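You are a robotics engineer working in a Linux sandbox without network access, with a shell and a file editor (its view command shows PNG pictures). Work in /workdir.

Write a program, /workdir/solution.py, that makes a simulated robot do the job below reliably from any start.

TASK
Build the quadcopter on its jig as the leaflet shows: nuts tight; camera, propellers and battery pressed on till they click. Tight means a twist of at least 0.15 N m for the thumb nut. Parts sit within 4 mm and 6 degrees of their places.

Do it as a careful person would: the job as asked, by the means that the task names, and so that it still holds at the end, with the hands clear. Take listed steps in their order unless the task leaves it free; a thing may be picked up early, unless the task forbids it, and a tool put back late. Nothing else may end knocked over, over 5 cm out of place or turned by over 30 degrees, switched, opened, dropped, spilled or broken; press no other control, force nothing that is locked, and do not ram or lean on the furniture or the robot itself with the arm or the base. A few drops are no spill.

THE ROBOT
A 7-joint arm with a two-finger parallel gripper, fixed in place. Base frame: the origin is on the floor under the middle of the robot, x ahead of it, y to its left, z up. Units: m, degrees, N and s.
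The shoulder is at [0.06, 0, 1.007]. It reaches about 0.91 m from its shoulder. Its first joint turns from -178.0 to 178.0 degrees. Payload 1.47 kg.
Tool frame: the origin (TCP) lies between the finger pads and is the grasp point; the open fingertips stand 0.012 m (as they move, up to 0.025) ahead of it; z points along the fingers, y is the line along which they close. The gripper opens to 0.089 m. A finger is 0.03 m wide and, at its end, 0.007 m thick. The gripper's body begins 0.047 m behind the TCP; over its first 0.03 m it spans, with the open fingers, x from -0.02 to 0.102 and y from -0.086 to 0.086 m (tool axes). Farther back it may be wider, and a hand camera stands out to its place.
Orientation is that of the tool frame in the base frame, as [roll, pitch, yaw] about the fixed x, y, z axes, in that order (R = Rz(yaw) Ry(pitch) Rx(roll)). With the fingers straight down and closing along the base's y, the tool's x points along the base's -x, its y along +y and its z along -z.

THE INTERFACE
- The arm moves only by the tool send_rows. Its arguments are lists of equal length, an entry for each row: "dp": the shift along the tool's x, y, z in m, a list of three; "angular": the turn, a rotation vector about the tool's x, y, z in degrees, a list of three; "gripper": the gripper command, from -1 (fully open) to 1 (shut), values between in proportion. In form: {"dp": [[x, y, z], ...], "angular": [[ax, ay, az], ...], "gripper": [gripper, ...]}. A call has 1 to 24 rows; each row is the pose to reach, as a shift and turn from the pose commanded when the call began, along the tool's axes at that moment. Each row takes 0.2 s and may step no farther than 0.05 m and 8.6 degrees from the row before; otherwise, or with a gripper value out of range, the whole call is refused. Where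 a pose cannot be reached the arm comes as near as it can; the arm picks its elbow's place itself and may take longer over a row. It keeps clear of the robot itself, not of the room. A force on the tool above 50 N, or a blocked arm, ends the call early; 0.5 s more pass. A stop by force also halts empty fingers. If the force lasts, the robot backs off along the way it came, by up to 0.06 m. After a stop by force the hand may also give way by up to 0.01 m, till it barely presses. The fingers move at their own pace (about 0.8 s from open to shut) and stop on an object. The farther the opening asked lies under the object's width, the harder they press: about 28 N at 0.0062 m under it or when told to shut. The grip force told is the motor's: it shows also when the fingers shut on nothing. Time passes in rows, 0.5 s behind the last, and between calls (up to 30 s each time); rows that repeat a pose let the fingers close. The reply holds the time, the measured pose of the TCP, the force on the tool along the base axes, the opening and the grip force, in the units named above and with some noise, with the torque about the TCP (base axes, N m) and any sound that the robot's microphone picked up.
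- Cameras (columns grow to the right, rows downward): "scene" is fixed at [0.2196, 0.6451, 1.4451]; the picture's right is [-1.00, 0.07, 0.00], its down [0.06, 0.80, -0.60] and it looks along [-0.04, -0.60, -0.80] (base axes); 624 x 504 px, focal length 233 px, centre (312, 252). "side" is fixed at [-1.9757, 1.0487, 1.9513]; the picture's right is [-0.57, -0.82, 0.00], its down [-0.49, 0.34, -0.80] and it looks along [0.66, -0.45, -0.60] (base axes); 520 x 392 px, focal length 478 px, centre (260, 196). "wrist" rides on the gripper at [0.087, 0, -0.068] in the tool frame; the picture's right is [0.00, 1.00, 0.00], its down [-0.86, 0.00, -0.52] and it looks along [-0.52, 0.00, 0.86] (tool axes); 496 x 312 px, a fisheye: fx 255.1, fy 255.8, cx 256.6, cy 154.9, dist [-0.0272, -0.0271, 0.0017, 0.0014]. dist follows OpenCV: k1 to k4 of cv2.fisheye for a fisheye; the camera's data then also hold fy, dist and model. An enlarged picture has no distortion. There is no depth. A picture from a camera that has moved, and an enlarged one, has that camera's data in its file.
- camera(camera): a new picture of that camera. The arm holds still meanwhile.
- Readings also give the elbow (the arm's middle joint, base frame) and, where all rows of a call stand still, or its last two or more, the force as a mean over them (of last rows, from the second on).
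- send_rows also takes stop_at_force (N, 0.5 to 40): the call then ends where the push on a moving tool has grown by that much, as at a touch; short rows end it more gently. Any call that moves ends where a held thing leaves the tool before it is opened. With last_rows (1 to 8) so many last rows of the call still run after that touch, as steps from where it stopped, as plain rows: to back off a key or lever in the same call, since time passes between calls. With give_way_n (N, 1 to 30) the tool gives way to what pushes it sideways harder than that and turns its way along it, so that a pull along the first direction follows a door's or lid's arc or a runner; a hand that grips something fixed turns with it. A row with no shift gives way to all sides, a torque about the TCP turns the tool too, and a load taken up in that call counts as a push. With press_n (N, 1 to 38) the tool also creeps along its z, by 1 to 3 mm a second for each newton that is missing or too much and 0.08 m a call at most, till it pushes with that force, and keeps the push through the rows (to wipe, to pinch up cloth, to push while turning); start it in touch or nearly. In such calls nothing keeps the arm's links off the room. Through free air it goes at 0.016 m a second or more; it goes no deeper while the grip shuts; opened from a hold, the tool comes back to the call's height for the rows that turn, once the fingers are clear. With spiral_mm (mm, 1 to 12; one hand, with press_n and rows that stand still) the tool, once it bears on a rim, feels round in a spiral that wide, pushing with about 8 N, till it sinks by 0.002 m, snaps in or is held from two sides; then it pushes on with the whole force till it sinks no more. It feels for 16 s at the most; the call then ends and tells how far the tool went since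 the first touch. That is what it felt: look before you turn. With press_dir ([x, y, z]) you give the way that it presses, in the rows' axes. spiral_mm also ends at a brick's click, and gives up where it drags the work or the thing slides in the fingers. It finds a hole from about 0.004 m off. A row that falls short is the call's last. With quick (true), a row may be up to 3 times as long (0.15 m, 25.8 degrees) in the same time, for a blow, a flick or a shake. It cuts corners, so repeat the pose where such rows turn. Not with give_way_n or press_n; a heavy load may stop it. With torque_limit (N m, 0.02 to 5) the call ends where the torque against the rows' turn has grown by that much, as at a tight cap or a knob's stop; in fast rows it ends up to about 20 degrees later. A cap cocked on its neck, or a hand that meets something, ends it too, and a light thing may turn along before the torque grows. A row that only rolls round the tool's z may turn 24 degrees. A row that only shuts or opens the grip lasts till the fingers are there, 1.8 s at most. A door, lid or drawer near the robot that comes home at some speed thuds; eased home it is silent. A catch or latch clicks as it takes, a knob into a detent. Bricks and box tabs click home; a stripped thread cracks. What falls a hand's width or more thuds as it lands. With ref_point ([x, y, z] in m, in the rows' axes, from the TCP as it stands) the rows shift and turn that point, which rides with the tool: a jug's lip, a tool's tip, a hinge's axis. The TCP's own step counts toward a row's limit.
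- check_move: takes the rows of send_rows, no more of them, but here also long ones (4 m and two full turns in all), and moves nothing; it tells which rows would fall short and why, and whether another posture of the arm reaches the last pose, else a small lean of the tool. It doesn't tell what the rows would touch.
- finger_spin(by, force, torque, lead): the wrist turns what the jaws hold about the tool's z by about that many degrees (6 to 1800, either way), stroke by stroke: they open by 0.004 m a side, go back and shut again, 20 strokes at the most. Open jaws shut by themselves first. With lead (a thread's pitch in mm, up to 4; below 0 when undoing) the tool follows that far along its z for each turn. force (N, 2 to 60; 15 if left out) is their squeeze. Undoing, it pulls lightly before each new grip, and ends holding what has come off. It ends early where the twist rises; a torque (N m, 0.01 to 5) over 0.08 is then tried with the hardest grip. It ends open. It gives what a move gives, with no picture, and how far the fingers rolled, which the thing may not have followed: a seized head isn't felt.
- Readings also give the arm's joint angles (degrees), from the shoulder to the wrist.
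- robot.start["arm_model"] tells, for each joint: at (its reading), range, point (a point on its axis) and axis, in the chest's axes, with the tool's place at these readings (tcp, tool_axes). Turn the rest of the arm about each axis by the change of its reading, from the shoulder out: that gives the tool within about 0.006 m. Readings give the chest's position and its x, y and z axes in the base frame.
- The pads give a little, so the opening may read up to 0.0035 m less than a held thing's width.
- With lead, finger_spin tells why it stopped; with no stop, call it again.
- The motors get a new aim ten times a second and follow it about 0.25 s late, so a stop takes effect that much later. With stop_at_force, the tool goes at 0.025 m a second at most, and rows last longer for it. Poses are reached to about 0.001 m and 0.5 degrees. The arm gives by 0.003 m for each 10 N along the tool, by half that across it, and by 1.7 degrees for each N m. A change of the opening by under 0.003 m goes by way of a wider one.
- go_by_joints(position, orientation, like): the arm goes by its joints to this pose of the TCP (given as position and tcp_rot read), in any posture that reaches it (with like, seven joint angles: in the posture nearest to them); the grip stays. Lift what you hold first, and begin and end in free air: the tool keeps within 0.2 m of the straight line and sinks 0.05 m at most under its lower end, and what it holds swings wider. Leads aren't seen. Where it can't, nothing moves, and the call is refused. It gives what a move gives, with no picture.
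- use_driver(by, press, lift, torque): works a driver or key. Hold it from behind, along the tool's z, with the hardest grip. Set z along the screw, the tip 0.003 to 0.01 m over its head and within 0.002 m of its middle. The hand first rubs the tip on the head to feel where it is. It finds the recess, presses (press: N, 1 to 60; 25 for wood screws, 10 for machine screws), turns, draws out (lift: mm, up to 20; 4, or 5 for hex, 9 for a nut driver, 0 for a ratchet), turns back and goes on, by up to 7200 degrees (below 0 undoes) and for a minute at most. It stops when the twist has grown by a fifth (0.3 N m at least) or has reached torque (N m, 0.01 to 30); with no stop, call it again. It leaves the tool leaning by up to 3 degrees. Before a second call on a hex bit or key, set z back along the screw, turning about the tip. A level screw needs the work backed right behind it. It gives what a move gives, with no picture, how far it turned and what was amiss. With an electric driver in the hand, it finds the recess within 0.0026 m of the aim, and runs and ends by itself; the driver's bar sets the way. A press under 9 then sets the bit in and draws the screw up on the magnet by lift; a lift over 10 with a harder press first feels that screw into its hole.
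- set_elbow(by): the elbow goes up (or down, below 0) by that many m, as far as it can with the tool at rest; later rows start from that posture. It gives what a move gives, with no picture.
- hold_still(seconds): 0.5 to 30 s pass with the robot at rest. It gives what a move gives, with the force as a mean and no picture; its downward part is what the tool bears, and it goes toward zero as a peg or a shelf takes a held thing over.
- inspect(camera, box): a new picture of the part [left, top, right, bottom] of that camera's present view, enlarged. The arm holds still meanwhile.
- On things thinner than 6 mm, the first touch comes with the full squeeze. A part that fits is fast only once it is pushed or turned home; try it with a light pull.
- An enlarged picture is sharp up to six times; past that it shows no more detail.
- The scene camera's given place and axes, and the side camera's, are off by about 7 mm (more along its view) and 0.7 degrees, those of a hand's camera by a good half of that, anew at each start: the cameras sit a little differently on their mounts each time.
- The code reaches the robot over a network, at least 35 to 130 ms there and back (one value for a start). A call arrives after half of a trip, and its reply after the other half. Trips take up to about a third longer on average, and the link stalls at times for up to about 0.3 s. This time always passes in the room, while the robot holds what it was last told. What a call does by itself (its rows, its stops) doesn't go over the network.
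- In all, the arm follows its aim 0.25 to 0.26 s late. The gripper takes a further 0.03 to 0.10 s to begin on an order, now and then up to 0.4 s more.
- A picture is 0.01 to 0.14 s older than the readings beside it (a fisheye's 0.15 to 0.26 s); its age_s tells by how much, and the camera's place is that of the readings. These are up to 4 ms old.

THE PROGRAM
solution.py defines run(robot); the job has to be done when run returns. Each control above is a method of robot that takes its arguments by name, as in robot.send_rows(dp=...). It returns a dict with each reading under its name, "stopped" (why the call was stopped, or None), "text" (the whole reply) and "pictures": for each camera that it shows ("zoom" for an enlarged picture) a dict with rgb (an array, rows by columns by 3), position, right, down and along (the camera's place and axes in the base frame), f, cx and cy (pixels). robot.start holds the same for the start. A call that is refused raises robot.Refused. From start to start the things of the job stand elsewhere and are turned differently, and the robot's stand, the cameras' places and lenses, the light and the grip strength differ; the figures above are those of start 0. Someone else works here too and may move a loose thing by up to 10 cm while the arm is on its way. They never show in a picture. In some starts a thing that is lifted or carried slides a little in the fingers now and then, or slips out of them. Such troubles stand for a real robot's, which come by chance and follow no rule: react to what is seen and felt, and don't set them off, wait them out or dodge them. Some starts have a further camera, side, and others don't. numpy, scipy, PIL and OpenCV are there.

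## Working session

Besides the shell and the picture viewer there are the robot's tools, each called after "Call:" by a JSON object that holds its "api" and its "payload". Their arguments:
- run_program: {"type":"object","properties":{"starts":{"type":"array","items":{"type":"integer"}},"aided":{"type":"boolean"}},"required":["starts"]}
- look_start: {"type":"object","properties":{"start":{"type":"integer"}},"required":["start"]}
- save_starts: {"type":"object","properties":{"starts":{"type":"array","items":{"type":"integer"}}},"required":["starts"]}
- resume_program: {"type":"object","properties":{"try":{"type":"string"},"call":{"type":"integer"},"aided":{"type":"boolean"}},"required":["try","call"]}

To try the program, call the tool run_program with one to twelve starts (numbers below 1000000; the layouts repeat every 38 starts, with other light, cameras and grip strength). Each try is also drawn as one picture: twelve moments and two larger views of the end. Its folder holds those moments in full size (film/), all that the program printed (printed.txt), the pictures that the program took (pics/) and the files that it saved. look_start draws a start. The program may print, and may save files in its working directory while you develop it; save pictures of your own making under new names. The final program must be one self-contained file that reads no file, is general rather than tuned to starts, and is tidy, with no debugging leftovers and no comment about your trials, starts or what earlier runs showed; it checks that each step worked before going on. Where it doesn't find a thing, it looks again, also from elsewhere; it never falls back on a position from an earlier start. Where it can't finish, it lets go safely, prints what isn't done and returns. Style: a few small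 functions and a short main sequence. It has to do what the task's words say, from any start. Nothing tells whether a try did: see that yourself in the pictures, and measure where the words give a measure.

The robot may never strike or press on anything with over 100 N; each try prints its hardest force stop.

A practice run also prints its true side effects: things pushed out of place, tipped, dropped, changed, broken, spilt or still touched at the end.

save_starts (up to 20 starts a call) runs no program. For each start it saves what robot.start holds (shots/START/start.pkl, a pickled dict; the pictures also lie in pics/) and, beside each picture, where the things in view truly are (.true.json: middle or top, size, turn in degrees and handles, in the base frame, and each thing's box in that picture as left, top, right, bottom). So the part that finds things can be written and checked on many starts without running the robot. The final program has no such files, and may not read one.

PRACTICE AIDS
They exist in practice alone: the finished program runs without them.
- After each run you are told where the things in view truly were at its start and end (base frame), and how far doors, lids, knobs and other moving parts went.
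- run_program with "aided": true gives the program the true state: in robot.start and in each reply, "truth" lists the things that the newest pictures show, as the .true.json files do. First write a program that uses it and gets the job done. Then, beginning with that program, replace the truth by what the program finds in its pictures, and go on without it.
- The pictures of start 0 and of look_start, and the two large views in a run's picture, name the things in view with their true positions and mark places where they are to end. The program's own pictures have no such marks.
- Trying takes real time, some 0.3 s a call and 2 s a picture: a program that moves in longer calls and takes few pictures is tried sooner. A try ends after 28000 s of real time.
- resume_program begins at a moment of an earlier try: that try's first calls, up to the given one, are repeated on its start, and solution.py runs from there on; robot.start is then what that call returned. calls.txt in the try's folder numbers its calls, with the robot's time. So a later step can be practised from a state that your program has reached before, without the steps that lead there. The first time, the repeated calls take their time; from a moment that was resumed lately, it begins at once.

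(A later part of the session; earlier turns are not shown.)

```bash
cd /workdir && sed -n 100,174p src/b_parts.py; sed -n 1,14p src/c_arm.py; cat src/f_grips.py
```

```text
        block("tan", 0, 0, 270, 255, 0, 6),
        *[disc("black", x, 65 * s, 3.3, 6, 14) for x in (-100, -35) for s in SIGNS],
        *[block("black", x, 65 * s + y, 10, width, 6, 15.5) for x in (40, 105) for s in SIGNS
          for y, width in ((-22, 6), (38, 20))]], "tan", loose=0),
    Kind("plate card", [
        block("tan", 0, 0, 309, 247, 0, 6),
        *[disc("black", 125, y, 4, 6, 15) for y in (-95, -45, 15, 75)],
        *[block("black", x, y, 8, width, 6, 15.3) for x in (-107, -43) for y, width in ((-89.5, 40), (-3.5, 28), (77, 26))],
        *[block("tan", 52, y, 22, 22, 6, 12) for y in (-92, -20)]], "tan", loose=0)]

BOTTOM = Kind("bottom plate", [
    block("black", 11, 0, 138, 58, 0, 3, r=7.5),
    *[disc("steel", x * a, y * b, 3, 3, 8.6, bevel=0.6) for x, y in ((12, 11), (23.55, 24.8)) for a, b in CORNERS],
    *[disc("steel", 44 * s, 0, 5, 3, 49, bevel=1) for s in SIGNS],
    *[wall("orange", 68, 9.9 * s, 90 * s, 18, 2.7, 3, 10.8, 1) for s in SIGNS],
    *[wall("orange", 68 + 10.2 * s, 0, 90 - 90 * s, 18, 1.7, 3, 7.8, 0.8) for s in SIGNS]], "orange",
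    [*[Faces((x, 0, 1.5), ACROSS, 58, 40, 3, -abs(x - 11) / 100) for x in (11, -8, 32)],
     Faces((44, 0, 31), ALL_ROUND, 5, 2, 34, -0.5), Faces((-44, 0, 31), ALL_ROUND, 5, 2, 34, -0.8)])
CLAMP = Kind("clamp plate", [
    block("grey", 0, 0, 108, 44, 0, 3, r=5.2), *[hole(44 * s, 0, 5.6, 3) for s in SIGNS],
    *[disc("steel", 15.25 * a, 15.25 * b, 3, 3, 21.8, bevel=1) for a, b in CORNERS]], "grey",
    [*[Faces((x, 0, 1.5), ACROSS, 44, 40, 3, -abs(x) / 100) for x in (0, -18, 18, -34, 34)],
     *[Faces((15.25 * s, 0, 12), ACROSS, 33.5, 2, 16, -0.6) for s in SIGNS],
     *[Faces((0, 15.25 * s, 12), ALONG, 33.5, 2, 16, -0.6) for s in SIGNS]], turns=2)
TOP = Kind("top plate", [
    block("black", 0, 0, 116, 42, 0, 3, r=7.2), *[hole(44 * s, 0, 5.7, 3) for s in SIGNS],
    *[wall("orange", 0, 15.35 * s, 90 * s, 36, 3.1, 3, 9, 1.2) for s in SIGNS],
    *[wall("orange", 27.35 * s, 0, 90 - 90 * s, 20, 3.1, 3, 6.5, 1) for s in SIGNS]], "orange",
    [Faces((0, 0, 1.5), ACROSS, 42, 40, 3), Faces((0, 0, 6), ACROSS, 37, 36, 6, -0.3)], turns=2)
SPEED_BOARD = board("speed controller", "green", [
    disc("navy", 0, 0, 7, 0, 13.7).moved(pose((-19.8, 0, 4.8), (0, -90, 0))),
    *[block("black", 9 * a, 6 * b, 5.7, 4.5, 4.8, 5.7) for a in (-1, 0, 1) for b in (-1.5, -0.5, 0.5, 1.5)]])
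FLIGHT_BOARD = board("flight controller", "purple", [
    block("black", -4, 0, 12.2, 12.2, 4.8, 5.8), block("steel", 6, 0, 4, 4, 4.8, 4.85),
    patch("steel", [(7.8, 6.3), (7.8, -6.3), (16.2, 0)], 4.8)])
ARMS = {colour: motor_arm(colour) for colour in ("yellow", "red")}
PROPELLERS = {"yellow": propeller("yellow", -22), "red": propeller("red", 22)}
CAMERA = Kind("camera", [
    block("white", 0, 0, 18, 19, 0, 19.8, r=1.3, under=0.75),
    disc("black", 0, 0, 12.4, 8, 18, bevel=0.75).moved(pose((0, 0, 12.9), (0, 90, 0)))], "white",
    [Faces((0, 0, 10), ACROSS, 19, 16, 18), Faces((4.5, 0, 12.6), ALONG, 27, 8, 9, -0.6)],
    rests=[(90, 0, 0), (-90, 0, 0), (180, 0, 0), (0, -90, 0)],
    alike=[at(z=10) @ pose(turn=(angle, 0, 0)) @ at(z=-10) for angle in (90, 180, 270)])
SLEEVE = Kind("sleeve", [disc("teal", 0, 0, 11.6, 0, 23.8), hole(0, 0, 6.5, 23.8)], "teal",
              [Faces((0, 0, 12), ALL_ROUND, 12, 2, 23)], turns=12, rests=[(90, 0, 0)], rights=8)
NUT = Kind("thumb nut", [
    disc("gold", 0, 0, 13.2, 0, 4.6), disc("gold", 0, 0, 23.8, 4.6, 13), hole(0, 0, 5.7, 13), hole(0, 0, 7.2, -0.02)], "gold",
    [Faces((0, 0, 8.6), ALL_ROUND, 24, 2, 8.6, past=-2)], turns=12, rests=[(50, 0, 0), (90, 0, 0), (180, 0, 0)],
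    alike=[at(z=17.2) @ FLIP])
BATTERY = Kind("battery", [
    block("blue", 0, 0, 54, 29.7, 1.3, 23.7, r=2.6, bevel=1.7, under=0.2), block("blue", 0, 0, 44, 20, 0, 1.3)], "blue",
    [Faces((0, 0, 12), ACROSS, 30, 48, 20), Faces((0, 0, 12), ALONG, 54, 26, 20, -0.3)], turns=2,
    rests=[(90, 0, 0), (-90, 0, 0), (0, 90, 0), (0, -90, 0), (180, 0, 0)], over=at(z=24) @ FLIP)

# The leaflet's steps: a part's seat on the bottom plate, the step whose part carries it, how far it is guided there,
# from how high it may slide home by itself, how high it may stand before it is made fast, how that is done,
# and how near to which spot on its length the fingers have to hold it.
Step = namedtuple("Step", "kind seat host guided drop snug fix near", defaults=[None, (0, 99)])
ON_JIG = at(z=9.5)
MOTORS = [(colour, at(66.3 * a, 75.8 * b, 3, math.degrees(math.atan2(13.8 * b, 11.55 * a))))
          for colour, a, b in (("yellow", -1, -1), ("red", -1, 1), ("red", 1, -1), ("yellow", 1, 1))]
STEPS = [Step(BOTTOM, at(), None, 5.2, 0, 2.8),
         *[Step(ARMS[colour], seat, 0, 5.6, 0, 3.3, near=(-60, 20)) for colour, seat in MOTORS],
         Step(CLAMP, at(z=9), 0, 40, 4, 9),
         Step(SPEED_BOARD, at(z=12), 5, 19, 3, 6),
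         Step(FLIGHT_BOARD, at(z=20), 5, 11, 3, 5),
         Step(CAMERA, at(68, 0, 3), 0, 7.8, 0, 3.5, "click", (0, 7)),
         *[Step(SLEEVE, at(44 * s, 0, 12), 0, 37, 12, 16) for s in SIGNS],
         Step(TOP, at(z=36), 0, 13, 3, 5),
         *[Step(NUT, at(44 * s, 0, 39), 0, 10, 0, 7, "screw", (0, 1.5)) for s in SIGNS],
         *[Step(PROPELLERS[colour], seat @ at(z=22), 1 + k, 8, 0, 5, "click", (0, 7)) for k, (colour, seat) in enumerate(MOTORS)],
         Step(BATTERY, at(z=39), 11, 6, 0, 3, "click", (0, 7))]
FRAME, STACK = 5, 14  # how many steps there are up to the last arm, and up to the last nut
SEARCH_ORDER = [SPEED_BOARD, FLIGHT_BOARD, BOTTOM, TOP, BATTERY, SLEEVE, *PROPELLERS.values(), *ARMS.values(), NUT,
                CLAMP, CAMERA]


# ---------------------------------------------------------------- the arm and the room it has

SHOULDER = np.array([60.0, 0.0, 1007.0])
HAND_CAMERA = from_axes((0, 1, 0), (-0.856, 0, -0.517), (-0.517, 0, 0.856), (86.7, 0, -68.4))
FULL_OPEN = 89.0
NOTHING = np.zeros((0, 3))
# For both ends of a way: by what share the hand draws back toward the middle of the bench, and straightens up.
SHARES = (0, 0), (0.15, 0), (0.15, 0.4), (0.3, 0), (0.3, 0.7), (0.6, 0), (0.6, 1), (1, 1)
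DRAW_BACKS = sorted(itertools.product(SHARES, repeat=2), key=np.sum) + [((0, 1), last) for last in SHARES]


class Trouble(Exception):


# ---------------------------------------------------------------- choosing a grip

PITCHES = (0, *[s * p for p in (6, 12, 20, 28, 36, 45, 55, 68, 80, 90, 112, 126, 132, 145) for s in SIGNS])
ROLLS = (0, -7, 7, -15, 15, -25, 25)
PLAY = 4.0

# The tool's pose and the faces' in the part's frame, those faces, the part's goal, and how far above it the fingers let go.
Grip = namedtuple("Grip", "G frame faces goal drop merit")


def hand_gap(room, poses, width):
    """How far the hand stays over the room, with its fingers shut on this width or opened a little wider."""
    points = np.vstack([finger_points(width), finger_points(width + 2 * PLAY)])
    return np.minimum(room.near.gap(poses, points), room.wide.gap(poses, BODY_POINTS) - 4)


def ease(poses):
    """What it costs the arm to take these tool poses; infinite where it cannot."""
    fine, stretch, roll = posture(poses)
    cost = np.maximum(stretch - 600, 0) / 100 + np.maximum(np.abs(roll) - 150, 0) / 100 + tilt_of(poses @ FLIP) / 120
    return np.where(fine & (np.abs(roll) < 169) & (poses[..., 2, 2] < -0.4), cost, np.inf)


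def hold_on(faces, local):
    """How firmly the pads hold two faces, for tool poses in their frame; far below zero if they miss."""
    x, z = np.meshgrid(np.linspace(-0.5, 0.5, int(faces.length / 2) + 2) * faces.length,
                       np.linspace(-0.5, 0.5, int(faces.height / 1.5) + 2) * faces.height)
    merits = []
    for side in SIGNS:
        spots = carry(inv(local), np.column_stack([x.ravel(), np.full(x.size, side * faces.width / 2), z.ravel()]))
        inside = np.minimum(tip_reach(faces.width) - spots[..., 2], 15 - np.abs(spots[..., 0]))
        bite, area = inside.max(1), np.clip(inside - 0.5, 0, 1).mean(1) * faces.length * faces.height
        merits.append(np.where(bite > 1.9, 0.5 * np.log(np.clip(bite, 1, 7)) + 0.1 * np.log(np.clip(area, 1, 40)), -9))
    return np.minimum(*merits)


@functools.cache
def grip_table(kind, faces):
    """Tool poses on two faces, as deep as the part's own shape allows: the faces' frames, the poses in them, merits."""
    sides = (0, -5, 5, -9, 9, -12.5, 12.5) if faces.length < 10 else (0,)
    heading, pitch, roll, side = np.array(list(itertools.product(faces.headings, PITCHES, ROLLS, sides)), float).T
    frames = pose(faces.middle, np.outer(heading, UP)) @ pose(turn=(faces.tip, 0, 0))
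    depth = min(faces.height / 2 + faces.past, 11) - tip_reach(faces.width)
    local = (FLIP @ pose(turn=np.outer(pitch, (0, 1, 0))) @ pose(turn=np.outer(roll, (1, 0, 0)))
             @ pose(np.outer(side, (1, 0, 0)) + UP * depth))
    back = np.zeros(len(local), np.float32)
    for chunk in np.array_split(np.arange(len(local)), len(local) // 500 + 1):
        x, y, z = np.moveaxis(carry(inv(frames[chunk] @ local[chunk]), kind.shape.skin), -1, 0)
        slack = 0.8 + np.abs(np.sin(np.radians(roll[chunk, None]))) * faces.height / 2
        fingers = (np.abs(x) < 17) & (np.abs(y) > faces.width / 2 + slack) & (np.abs(y) < faces.width / 2 + PLAY + 13)
        limits = np.where(fingers, tip_reach(faces.width) + 1, np.where((np.abs(x) < 26) & (np.abs(y) < 64), -43, -70))
        back[chunk] = np.maximum((limits - z).max(1), 0)
    local = local @ pose(-np.outer(back, UP))
    merit = faces.merit - np.abs(pitch) / 100 - np.abs(roll) / 30 - np.abs(side) / 30
    usable = hold_on(faces, local) > 0
    return frames[usable], local[usable], merit[usable]


def backed_off(local, tools, room, width, spare=0.0):
    """The grips drawn back along the fingers till the hand is free of the room, and the gaps that are left."""
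    for _ in range(2):
        back = np.clip(-hand_gap(room, tools, width) - spare, 0, 30) / -tools[:, 2, 2]
        local, tools = local @ pose(-np.outer(back, UP)), tools @ pose(-np.outer(back, UP))
    return local, hand_gap(room, tools, width)


def suits(step, G):
    """Which tool poses, in the part's frame, can do this step: level ones, in line with what has to be pushed."""
    spot, within = step.near
    upright = G[..., 2, 2] < {"screw": -0.999, "click": -0.92, None: -0.5}[step.fix]
    return upright & (np.abs(G[..., 2, 1]) < 0.01) & (np.linalg.norm(carry(G, (0, 0, 20))[..., :2] - (spot, 0), axis=-1) < within)


def best_grip_on(faces, thing, goals, costs, room, step):
    """The best grip on these faces that takes the thing to one of the goals."""
    frames, local, merit = grip_table(thing.kind, faces)
    merit = merit - ease(thing.T @ frames @ local) + RANDOM.random(len(merit)) * 0.2 * max(thing.tries - 1, 0)
    keep, most = np.flatnonzero(np.isfinite(merit) & (step is None or suits(step, frames @ local))), step.drop if step else 1
    keep = keep[np.argsort(-merit[keep])[:3000]]
    if not len(keep):
        return None
    frames, local, merit = frames[keep], local[keep], merit[keep]
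    local, gap = backed_off(local, thing.T @ frames @ local, room, faces.width)
    hold = np.where(gap > -0.5, hold_on(faces, local), -9)
    keep = np.flatnonzero(hold > 0)
    pairs = (merit + hold)[keep, None] - costs - ease(goals @ (frames @ local)[keep, None])
    order = np.argsort(-pairs.ravel())[:min(np.isfinite(pairs).sum(), 6000)]
    for start in range(0, len(order), 600):
        k, goal = np.unravel_index(order[start:start + 600], pairs.shape)
        rest, k = pairs[k, goal] - hold[keep[k]], keep[k]
        final, gap = backed_off(local[k], goals[goal] @ frames[k] @ local[k], room, faces.width, most)
        drop, firm = np.maximum(-gap, 0), hold_on(faces, final)
        tools = thing.T @ frames[k] @ final
        free = np.min([hand_gap(room, tools @ at(z=-back), faces.width) for back in (0, 8, 20)], 0) > -0.5
        total = np.where(free & (drop < most + 0.5) & (firm > 0), rest + firm - drop / 25, -np.inf)
        best = np.argmax(total)
        if np.isfinite(total[best]):
            frame = frames[k[best]]
            return Grip(frame @ final[best], frame, faces, goals[goal[best]], min(drop[best], most), total[best])
    return None


def best_grip(thing, goals, costs, room, step=None):
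    grips = [best_grip_on(faces, thing, goals, costs, room, step) for faces in thing.kind.faces]
    return max(filter(None, grips), key=lambda grip: grip.merit, default=None)


def ways_to_lie(thing):
    """Sets of poses over the origin in which the thing may be let go, the best set first: upright, on a side that
    brings it nearer to upright, stood up so that it topples onto its underside, or as it lies. The steady ones may
    also have a lean from which the thing rights itself."""
    kind, tilt = thing.kind, tilt_of(thing.T)
    leans = pose(turn=[*[(s * kind.rights * share, 0, 0) for s in SIGNS for share in (0.6, 1)],
                       *[(0, s * min(kind.rights, 15), 0) for s in SIGNS]])
    steady = [np.eye(4), *[R for R in kind.rests if 60 < tilt_of(R) < tilt - 30], thing.T]
    sets = [ways for rest in steady for ways in (rest[None], leans @ rest)]
    if tilt > 130:
        sets.insert(-2, pose(turn=[(0, s * angle, 0) for angle in (66, 75) for s in SIGNS]))
    for ways in sets:
        lowest = carry(ways, kind.shape.corners)[..., 2].min(1)
        yield shifted(ways, -carry(ways, kind.shape.middle) * [1, 1, 0] - np.outer(lowest, UP))


def parking_places(thing, scene, ways, count=24):
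    """Poses for the thing to lie in these ways on free places within easy reach, and what each costs."""
    relief, others = scene.relief(thing), scene.bare.with_things([t for t in scene.loose() if t is not thing])
    high, low = relief.widened(13), Relief(relief.frame, cv2.erode(relief.heights, np.ones((11, 11))))
    taken = Relief(relief.frame, others.widened(13).heights + scene.no_parking.heights + scene.clear.widened(25).heights
                   + (high.heights > 8.5) + (low.heights < -1))
    spots, _ = grid_points(relief.frame, GRID[1], 12)
    reach = np.linalg.norm((spots - SHOULDER)[:, :2], axis=1)
    spots = spots[(reach > 300) & (reach < 640) & (np.abs(carry(inv(scene.jig.T), spots)[:, 1]) < 380)
                  & (taken.under(spots) < scene.table + 0.5)]
    poses = (pose(spots)[:, None] @ pose(turn=np.outer(np.arange(0, 360, 30), UP))).reshape(-1, 4, 4)
    points = carry(poses, carry(ways[0], thing.shape.skin[::max(len(thing.shape.skin) // 60, 1)]) * [1, 1, 0])
    free = taken.under(points).max(1) < scene.table + 0.5
    poses, points = poses[free], points[free]
    poses[:, 2, 3] = relief.under(points).max(1)
    costs = (np.abs(np.linalg.norm(poses[:, :3, 3] - thing.middle, axis=1) - 150 * (thing.parked > 1)) / 1000
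             + RANDOM.random(len(poses)) * 0.1 + np.maximum(scene.table + 125 - scene.elbow_room.under(poses[:, :3, 3]), 0) / 70
             + np.maximum(scene.table + 85 + min(tilt_of(ways[0]), 75) - scene.inland.under(poses[:, :3, 3]), 0) / 60
             + np.abs(np.linalg.norm((poses[:, :3, 3] - SHOULDER)[:, :2], axis=1) - 470) / 1000
             + 0.3 * (relief.widened(24).under(points).max(1) > poses[:, 2, 3] + 7)
             + (high.under(points).max(1) - low.under(points).min(1) > 1))
    best = np.argsort(costs)[:count]
    return (poses[best, None] @ ways).reshape(-1, 4, 4), (costs[best, None] + tilt_of(ways) / 35).ravel()


def parking_grip(thing, scene, *without):
    """The best grip that takes the thing to a parking place, were these other things not there."""
    room = scene.room(thing, *without)
    grips = (best_grip(thing, *parking_places(thing, scene, ways), room) for ways in ways_to_lie(thing))
    return next(filter(None, grips), None)


def best_shove(thing, scene, count=6000):
    """A pose beside the thing for the shut fingers, and their way from there that shoves it over free ground, at best
    toward easier reach and through its middle; None without one."""
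    room, crowded, tips = scene.room(thing), scene.room(), finger_points(0)
    ways = pose(turn=np.outer(RANDOM.uniform(0, 360, count), UP))[:, :3, 0]
    aims = thing.middle + (thing.skin - thing.middle)[RANDOM.integers(len(thing.skin), size=count)] * RANDOM.random((count, 1))
    starts = aims - ways * RANDOM.uniform(18, 70, (count, 1))
    tools = pointing_down(RANDOM.uniform(0, 360, count), RANDOM.uniform(0, 56, (count, 1)) * unit(np.cross(starts - SHOULDER, UP)))
    tools = shifted(tools, starts - tools[:, :3, 2] * tip_reach(0))
    costs = (ease(tools) + ease(shifted(tools, 66 * ways)) + np.abs(np.cross(aims - thing.middle, ways)[:, 2]) / 40
             + np.abs(np.linalg.norm((thing.middle + 50 * ways - SHOULDER)[:, :2], axis=1) - 470) / 50)
    for k in np.argsort(costs)[:np.isfinite(costs).sum()]:
        steps = np.outer(range(0, 67, 11), ways[k])
        if (room.near.gap(pose(steps[2:]) @ thing.T, thing.shape.skin).min() < -2.5
                or scene.clear.under(thing.middle + steps[-1]) > scene.table + 1):
            continue
        path = pose(steps) @ tools[k]
        path = shifted(path, (1.2 - room.near.gap(path, tips).min()) * UP)
        if (crowded.near.gap(path[2], tips) < -1.2 and hand_gap(crowded, path[0], 0) > -1
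                and hand_gap(room, path, 0).min() > -1 and np.isfinite(ease(path)).all()):
            return path[0], steps[-1]
    return None
```

```bash
cd /workdir && cat src/g_hands.py
```

```text
# ---------------------------------------------------------------- looking

def viewpoints(point, far, centred):
    """Tool poses from which the hand camera sees the point from this far, and its lines of sight."""
    offsets = [(0, -3)] if centred else itertools.product((-17, 0, 17), (-14, -3))
    heading, pitch, right, down = np.array([(h, p, *o) for o in offsets for h in ALL_ROUND for p in range(-20, 46, 8)], float).T
    tools = pointing_down(heading) @ pose(turn=np.outer(pitch, (0, 1, 0)))
    rays = unit(np.column_stack([np.tan(np.radians(right)), np.tan(np.radians(down)), np.ones(len(right))]))
    cameras = tools @ HAND_CAMERA
    rays = np.einsum("nij,nj->ni", cameras[:, :3, :3], rays)
    return shifted(tools, point - rays * far - cameras[:, :3, 3]), rays


def angle_to(rays, way):
    return np.degrees(np.arccos(np.clip(rays @ way, -1, 1)))


class Eyes:
    """The hand camera, and the scene that it has found."""

    def __init__(self, arm):
        self.arm, self.scene, self.gains = arm, None, None

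    def snap(self, point, half, holding=False):
        """A view of what lies within half of the point, from where the hand is."""
        camera = self.arm.T @ self.arm.mount
        picture = self.arm.picture(point + half * np.array([[a, b, 0] for a, b in CORNERS]) @ camera[:3, :3].T)
        view = View(picture, camera, white_balance(picture) if self.gains is None else self.gains)
        view.in_front = [(finger_solids(self.arm.opening), self.arm.T)]
        if not holding:
            view.hidden |= view.mask(*view.in_front[0])
        return view

    def look(self, point, half, far, slant=0, beside=None, roll=None, centred=False):
        """Go where the point is seen at this slant, or from beside another view, and take a view."""
        room = self.scene.room()
        tools, rays = viewpoints(point, far, centred)
        fine, stretch, rolls = posture(tools)
        cost = (np.abs(rolls - (posture(self.arm.T)[2] if roll is None else roll)) / 6 + np.abs(angle_to(rays, -UP) - slant)
                + np.linalg.norm((tools - self.arm.T)[:, :3, 3], axis=1) / 45 + np.maximum(stretch - 600, 0) / 10)
        if beside:
            cost += 2 * np.abs(angle_to(rays, unit(point - beside.eye)) - 35)
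        usable = np.flatnonzero(fine & (np.abs(rolls) < 165))
        usable = usable[room.wide.gap(tools[usable], np.vstack([BODY_POINTS, finger_points(FULL_OPEN)])) > 12]
        for k in usable[np.argsort(cost[usable])][:8]:
            if self.arm.route(tools[k], room, opening=FULL_OPEN):
                self.arm.travel(tools[k], room, opening=FULL_OPEN)
                return self.snap(point, half)
        return None

    def two_looks(self, point, half):
        far = max(185, 1.9 * half)
        first = self.look(point, half, far, 10) or self.look(point, half, 1.5 * far, 20)
        return list(filter(None, [first, first and self.look(point, half, far, 30, beside=first)]))

    def overview(self):
        """Find the jig from the fixed camera, go over it, and return its pose and a wide view of the bench."""
        for attempt in range(6):
            picture = self.arm.robot.camera(camera="scene")["pictures"]["scene"]
            jig, score = find_jig(View(picture, camera_pose(picture), white_balance(picture)))
            if score < 0.5:
                jig, score = find_jig(self.snap(carry(self.arm.T @ HAND_CAMERA, (0, 0, 400)), 600))
            if score > 0.5:
                tools, rays = viewpoints(jig[:3, 3], 480, True)
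                fine, _, rolls = posture(tools)
                self.arm.unfold(tools[np.argmin(angle_to(rays, -UP) + np.abs(rolls) / 6 + 999 * ~fine)])
                wide = self.snap(jig[:3, 3], 700)
                jig, score = find_jig(wide)
                if score > 0.5:
                    self.gains = wide.gains
                    return jig, wide
            inward = (SHOULDER - self.arm.T[:3, 3]) * [0.15, 0.15, 0] * (attempt < 2)
            self.arm.line(shifted(self.arm.T, inward))
            self.arm.line(shifted(pointing_down(bearing(self.arm.T[:3, 3]) + 50 * attempt - 130), self.arm.T[:3, 3]), rest=2)
        raise Trouble("the jig was not found")

    def calibrate(self, wide):
        """Fit the jig and the camera's place on the hand to views from all round, and return them."""
        jig = self.scene.jig
        views = [self.look(jig.middle, 115, far, slant, roll=roll, centred=True) for roll, slant, far in
                 ((0, 5, 300), (-70, 42, 200), (-140, 12, 190), (-140, 48, 250), (-60, 5, 180), (0, 48, 210),
                  (60, 5, 180), (140, 48, 250), (140, 12, 190), (70, 42, 200))]
        views = list(filter(None, views))
        before = views[0].T.copy()
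        jig.T, _ = refine(JIG.shape, jig.T, views, LEVEL, reaches=(30, 22, 16))
        jig.T, found = refine(JIG.shape, jig.T, views, LEVEL, reaches=(16, 12, 10, 7, 5, 4, 3, 3, 2, 2, 2), mount=5)
        if found < 0.3:
            raise Trouble("the jig could not be measured")
        correction = inv(before) @ views[0].T
        self.arm.mount, wide.T[:] = self.arm.mount @ correction, wide.T @ correction
        return views

    def tiles(self, scatter=0):
        """Views that cover the bench around the jig."""
        spots = [carry(self.scene.jig.T, RANDOM.normal((x, y * way, 0), (scatter, scatter, 0)))
                 for x, way in ((140, 1), (-30, -1), (-215, 1)) for y in range(-360, 361, 180)]
        return list(filter(None, [self.look(spot, 160, 330, centred=True) for spot in spots
                                  if self.scene.clear.under(spot) < self.scene.table + 50]))

    def survey(self):
        """Find the jig, the cards, the surroundings and the loose parts."""
        jig, wide = self.overview()
        self.scene = Scene(jig, [wide])
        views, jig = self.calibrate(wide)[:1], self.scene.jig.T
        wides = [wide, *filter(None, [self.look(carry(jig, (60, 230 * side, 0)), 480, 430, centred=True) for side in SIGNS])]
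        self.scene = Scene(jig, wides)
        views += self.tiles()
        self.scene = Scene(jig, wides + views)
        self.scene.update(views)
        self.scene.chart(wides + views)
        self.scene.forget_clutter()
        return True

    def study(self, thing):
        """Measure the thing and its neighbours from close by; the views, or None if it is not there."""
        for _ in range(3):
            middle = thing.middle
            views = self.two_looks(middle, thing.shape.radius + 42)
            self.scene.update(views, afresh=thing)
            if thing not in self.scene.things:
                return None
            if np.linalg.norm(thing.middle - middle) < 25:
                return views
        return None

    def find(self, kind, thing=None):
        """A loose part of this kind, freshly measured, and the views of it; looks round for it if need be."""
        for attempt in range(5):
            if thing not in self.scene.things:
                thing = min(self.scene.loose(kind), key=self.scene.burden, default=None)
            if thing:
                views = self.study(thing)
                if views:
                    return thing, views
                self.scene.update(self.two_looks(thing.middle, 150 + 10 * attempt))
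            else:
                self.scene.update(self.tiles(35))
        raise Trouble(f"no {kind.name} was found")

    def trace(self, thing):
        """Look for a dropped part along the way from the hand back to where it was picked up."""
        here = self.arm.T[:3, 3]
        for x, y, _ in np.linspace(here, thing.middle, int(np.linalg.norm(here - thing.middle) / 140) + 2):
            if self.scene.missing(thing.kind):
                self.scene.update(self.two_looks(np.array([x, y, self.scene.table + 10]), 125))


# ---------------------------------------------------------------- handling

STROKE = 150  # the wrist turns a nut between minus and plus this angle
RUN_DOWN = 1800  # the turn that takes a nut from the start of its thread to just over the top plate
TIGHT = 0.24  # N m, with a margin for the noise of the readings
SLIP_LEVER = 0.0097  # m: the pads slip round a nut at a twist of a little over their squeeze times this
ROUND_NUT = 34


def squared(faces):
    """The frame of two faces, in the tool's, once the pads have pressed them flat against themselves."""
    axis = np.cross(faces[:3, 1] * np.sign(faces[1, 1]), (0, 1, 0))
    return pose(faces[:3, 3], unit(axis) * math.degrees(math.asin(np.linalg.norm(axis)))) @ shifted(faces, -faces[:3, 3])


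def wound_back(tool):
    """The turn about the upright that leaves the wrist a whole stroke to go from this tool pose."""
    return 5 * np.argmin(np.abs(posture(turned(tool, np.arange(0, 360, 5)))[2] + STROKE))


def nut_grip(seat, heading):
    """The tool's pose round a nut that is at its seat, or a few threads over it."""
    return shifted(pointing_down(heading), carry(seat, (0, 0, 6.8 + tip_reach(24))))


class Hands:
    """Picks parts up and puts them down, by eye and by touch."""

    def __init__(self, arm, eyes):
        self.arm, self.eyes = arm, eyes
        self.thing = self.grip = self.held = self.width = self.dropped = None

    @property
    def scene(self):
        return self.eyes.scene

    @property
    def part(self):
        """The pose of the part that is held."""
        return self.arm.T @ self.held

    def height_over(self, goal):
        """How high the spot where the part is held stands over its place at the goal."""
        return (carry(self.part, self.grip.frame[:3, 3]) - carry(goal, self.grip.frame[:3, 3]))[2]

    def feel_to(self, tool, force=4.0, step=1.6):
        """Go slowly to the tool pose or to a touch, and tell how much of the way is left."""
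        self.arm.line(tool, step=step, stop_at_force=force)
        return (inv(self.arm.T) @ tool)[2, 3] / max(-tool[2, 2], 0.5)

    def pick(self, thing, grip, views):
        arm, scene = self.arm, self.scene
        arm.travel(thing.T @ grip.G @ at(z=-32), scene.room(), opening=grip.faces.width + 2 * PLAY)
        if not scene.confirm(thing, views, self.eyes.snap(thing.middle, thing.shape.radius + 15)):
            raise Trouble(f"the {thing.kind.name} has moved")
        tool = thing.T @ grip.G
        arm.creep(tool @ at(z=-14), 2, stop_at_force=5)
        if self.feel_to(tool @ at(z=0.8), 3) > 3.2:
            arm.line(arm.T @ at(z=-30))
            raise Trouble(f"the fingers met something at the {thing.kind.name}")
        arm.fingers(0)
        faces = inv(grip.G) @ grip.frame
        if not -4.5 < arm.opening - grip.faces.width < 2.5 + abs(faces[1, 2]) * min(grip.faces.height, 16):
            self.let_go(grip.faces.width)
            raise Trouble(f"the {thing.kind.name} was not caught")
        faces = shifted(faces, (inv(arm.T) @ thing.T @ grip.frame - faces)[:3, 3] * [1, 0, 1])
        self.thing, self.grip, self.width = thing, grip, arm.opening
        self.held = (squared(faces) if grip.faces.height > 7 else faces) @ inv(grip.frame)
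        scene.things.remove(thing)
        arm.line(shifted(arm.T, 12 * UP), step=4)

    def let_go(self, width=0):
        self.arm.relax()
        self.arm.fingers(max(width, self.arm.opening) + 2 * PLAY)
        self.arm.line(self.arm.T @ at(z=-14), step=5)
        self.arm.line(shifted(self.arm.T, 18 * UP), rest=1)
        self.thing = None

    def check_hold(self):
        if self.thing and self.arm.opening < max(self.width - max(2.5, 0.2 * self.width), 1):
            self.dropped, self.thing = self.thing, None
            raise Trouble(f"the {self.dropped.kind.name} slipped out of the fingers")

    def measure_held(self):
        """Measure how the part sits between the fingers, where it may have slid or swivelled, and tell how far it slid."""
        shape, expected, spot = self.thing.shape, self.part, self.grip.faces.middle
        view = self.eyes.snap(carry(expected, shape.middle), shape.radius + 14, holding=True)
        pads = carry(expected, spot)
        sight = unit(pads - view.eye)
        fit = functools.partial(refine, shape, views=[view], pivot=from_axes(
            np.cross(self.arm.T[:3, 1], sight), self.arm.T[:3, 1], sight, pads))
        T, found = fit(expected, spread=(0.5, 0.3, 0.2, 1, 1.5, 0.7), reaches=(7, 5, 3, 2))
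        starts = [shifted(expected, -down * UP) for down in (0, 4, 8)]
        if self.grip.faces.length < 10 and len(self.thing.kind.twins) < 3:
            starts += [expected @ at(*spot, yaw) @ inv(at(*spot)) for yaw in (-24, -16, -8, 8, 16, 24)]
        fits = [fit(start, spread=(5, 0.6, 1, 6, 8, 4), reaches=(24, 16, 10, 7, 5, 3, 2)) for start in starts]
        slid, best = max(fits, key=lambda f: f[1] - 0.015 * np.linalg.norm(carry(f[0], spot) - pads))
        self.fits = (T, found), (slid, best)
        seen = np.linalg.norm(view.project(shape.skin, slid) - view.project(shape.skin, T), axis=1).mean()
        if best > found + 0.08 and seen / view.f * np.linalg.norm(pads - view.eye) > 0.6:
            T = slid
        self.held = inv(self.arm.T) @ T
        return np.linalg.norm(carry(T, spot) - pads)

    def bring(self, goal, above):
        """Carry the part to stand still this far over its goal, and tell how far it slid on the way."""
        load = carry(self.held, self.thing.shape.skin)
        try:
            self.arm.travel(shifted(goal, above * UP) @ inv(self.held), self.scene.room(), load)
        finally:
            self.check_hold()
        return self.measure_held()

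    def place_for_held(self):
        """The best parking place that the part can be taken to as it is held."""
        self.thing.T, room = self.part, self.scene.room()
        for ways in ways_to_lie(self.thing):
            goals, costs = parking_places(self.thing, self.scene, ways, 150)
            tools = goals @ inv(self.held)
            gaps = hand_gap(room, tools, round(self.width))
            costs = costs + ease(tools) + np.where(gaps > -5, np.maximum(-gaps, 0) / 3, np.inf)
            if np.isfinite(costs).any():
                return goals[np.argmin(costs)]
        raise Trouble(f"there is no place to put the {self.thing.kind.name} down")

    def set_down(self, goal=None):
        """Put the part down on a free place, or on another if it meets something there."""
        thing = self.thing
        for attempt in range(3):
            goal = self.place_for_held() if attempt or goal is None else goal
            if self.bring(goal, 14) > 2.5:
                goal = self.place_for_held()
                self.bring(goal, 14)
            tool = goal @ inv(self.held)
            self.feel_to(shifted(tool, -3 * UP), 2.5)
            if self.height_over(goal) < 3.5 - min(hand_gap(self.scene.room(), tool, round(self.width)), 0):
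                break
            self.scene.avoid(carry(goal, thing.shape.skin))
        thing.T, thing.parked = goal, thing.parked + 1
        self.let_go()
        self.scene.things.append(thing)

    def shove(self, thing, start, way):
        """Push a part along with the shut fingers."""
        arm = self.arm
        arm.travel(shifted(start, 28 * UP), self.scene.room(), opening=1)
        arm.line(shifted(start, 7 * UP), step=4, stop_at_force=3)
        if self.feel_to(shifted(start, -1.7 * UP), 3, 0.8) < 4:
            arm.line(shifted(arm.T, UP))
            arm.line(shifted(arm.T, way), step=4, stop_at_force=6)
            thing.T = shifted(thing.T, 0.6 * (arm.T - start)[:3, 3] * [1, 1, 0])
        arm.line(shifted(arm.T, 30 * UP - 0.1 * way), step=5)

    def rub(self, radius):
        """Slide the part round in a spiral under a light push, so that it drops past the edge that it has caught on."""
        arm, t = self.arm, np.linspace(0, 1, 23)[1:]
        arm.line(shifted(arm.aim, -1.4 * UP))
        way = radius * np.minimum(0.25 + 0.85 * t, 8 * (1 - t)) * np.exp(2j * np.pi * (3 * t + RANDOM.random()))
        poses = turned(arm.aim, 0.7 * RANDOM.choice(SIGNS) * np.sin(4 * np.pi * t))
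        arm.follow(shifted(poses, np.column_stack([way.real, way.imag, 0 * t])), stop_at_force=5)
        arm.relax()

    def lower(self, goal, step):
        """Let the part down its guides by touch, and tell whether it has got to its seat."""
        radius = 1.6
        for _ in range(8):
            left = self.height_over(goal) - (self.grip.drop or -1.5)
            if left > 0:
                self.feel_to(shifted(self.arm.aim, -left * UP), 3, 0.6)
            self.check_hold()
            height = self.height_over(goal)
            if height <= max(step.snug, self.grip.drop + 2):
                return np.linalg.norm((self.part @ self.grip.frame - goal @ self.grip.frame)[:2, 3]) < 3.5
            if radius > 3.2:
                break
            on_top = height > step.guided - 2
            self.rub(radius if on_top else 1.6)
            radius += 0.7 * on_top
        return False

    def insert(self, goal, step):
        """Take the part into its seat; it stays in the fingers."""
        arm, name = self.arm, step.kind.name
        slid = self.bring(goal, step.guided + 7)
        for _ in range(2):
            if slid > (1.5 if step.kind.shape.radius < 20 else 5):
                raise Trouble(f"the {name} slid in the fingers")
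            tool = goal @ inv(self.held)
            arm.line(shifted(tool, (step.guided + 7) * UP), rest=1, stop_at_force=4)
            arm.creep(shifted(tool, (step.guided + 2) * UP), stop_at_force=4)
            if self.lower(goal, step):
                return
            arm.relax()
            arm.line(shifted(arm.aim, (step.guided + 7 - self.height_over(goal)) * UP), step=2, rest=2)
            slid = self.measure_held()
        raise Trouble(f"the {name} does not go into its seat")

    def press_home(self, goal):
        """Press the part on till it clicks and let go; if it has not clicked then, press on it with the shut fingertips."""
        arm, top = self.arm, carry(goal, (0, 0, self.thing.shape.high[2] + tip_reach(0)))
        for radius, force in (0, 9), (0, 14), (2.2, 12):
            if radius and not arm.clicked:
                self.rub(radius)
            if not arm.clicked:
                self.feel_to(shifted(arm.T, -(4 + force / 3) * UP), force)
        self.let_go()
        for force in 10, 17, 25:
            if not arm.clicked:
                tool = shifted(pointing_down(bearing(arm.T[:3, 0])), top)
                arm.fingers(0)
                arm.line(shifted(tool, 7 * UP), step=5, stop_at_force=4)
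                self.feel_to(shifted(tool, -(3 + force / 3) * UP), force, 1)
                arm.line(shifted(tool, 15 * UP), step=4)

    def go_to_nut(self, seat):
        tool = nut_grip(seat, wound_back(nut_grip(seat, 0)))
        self.arm.travel(shifted(tool, 22 * UP), self.scene.room(), opening=ROUND_NUT)
        if self.feel_to(tool, step=2.5) > 3:
            self.arm.line(shifted(tool, 30 * UP))
            raise Trouble("the fingers met something at a nut")

    def take_nut(self, seat, wrist):
        """Let go of the nut, turn the wrist to this angle, and take the nut again."""
        arm = self.arm
        arm.fingers(ROUND_NUT)
        arm.roll(wrist - arm.wrist, 23)
        arm.line(nut_grip(seat, bearing(arm.T[:3, 0])), step=3, rest=1)
        arm.fingers(0)

    def turn_nut(self, by, step, twist):
        """Turn the nut on under a light push, by this much or up to this twist, and tell how far it went."""
        arm, wrist = self.arm, self.arm.wrist
        arm.line(shifted(arm.aim, -np.clip(1.2 - arm.force[2] / 3.3, 0, 1.5) * UP))
        return arm.wrist - wrist if arm.roll(by, step, torque_limit=twist) else by

    def run_down(self, seat):
        """Run the nut that is held down its post, till it stands just over the top plate, and let go."""
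        left = RUN_DOWN
        for stroke in range(9):
            if left > 30:
                if stroke:
                    self.take_nut(seat, -STROKE)
                left -= self.turn_nut(min(STROKE - self.arm.wrist, left), 23, 0.2)
        self.let_go()

    def run_up(self, seat):
        """Unscrew a nut till it lies loose on its post."""
        self.go_to_nut(seat)
        for _ in range(9):
            self.take_nut(seat, STROKE)
            self.arm.roll(-STROKE - self.arm.wrist, 23)
        self.let_go()

    def tighten(self, seat):
        """Turn a nut on till it resists right after a fresh grip, and tell whether it was that tight already."""
        arm = self.arm
        self.go_to_nut(seat)
        for stroke in range(10):
            self.take_nut(seat, -STROKE)
            twist = max(min(TIGHT, arm.squeeze * SLIP_LEVER) - 0.005 * stroke, 0.18)
            if self.turn_nut(min(STROKE - arm.wrist, 300), 13, twist) < 55:
                self.let_go()
                return stroke == 0
        self.let_go()
        raise Trouble("a nut does not get tight")
```

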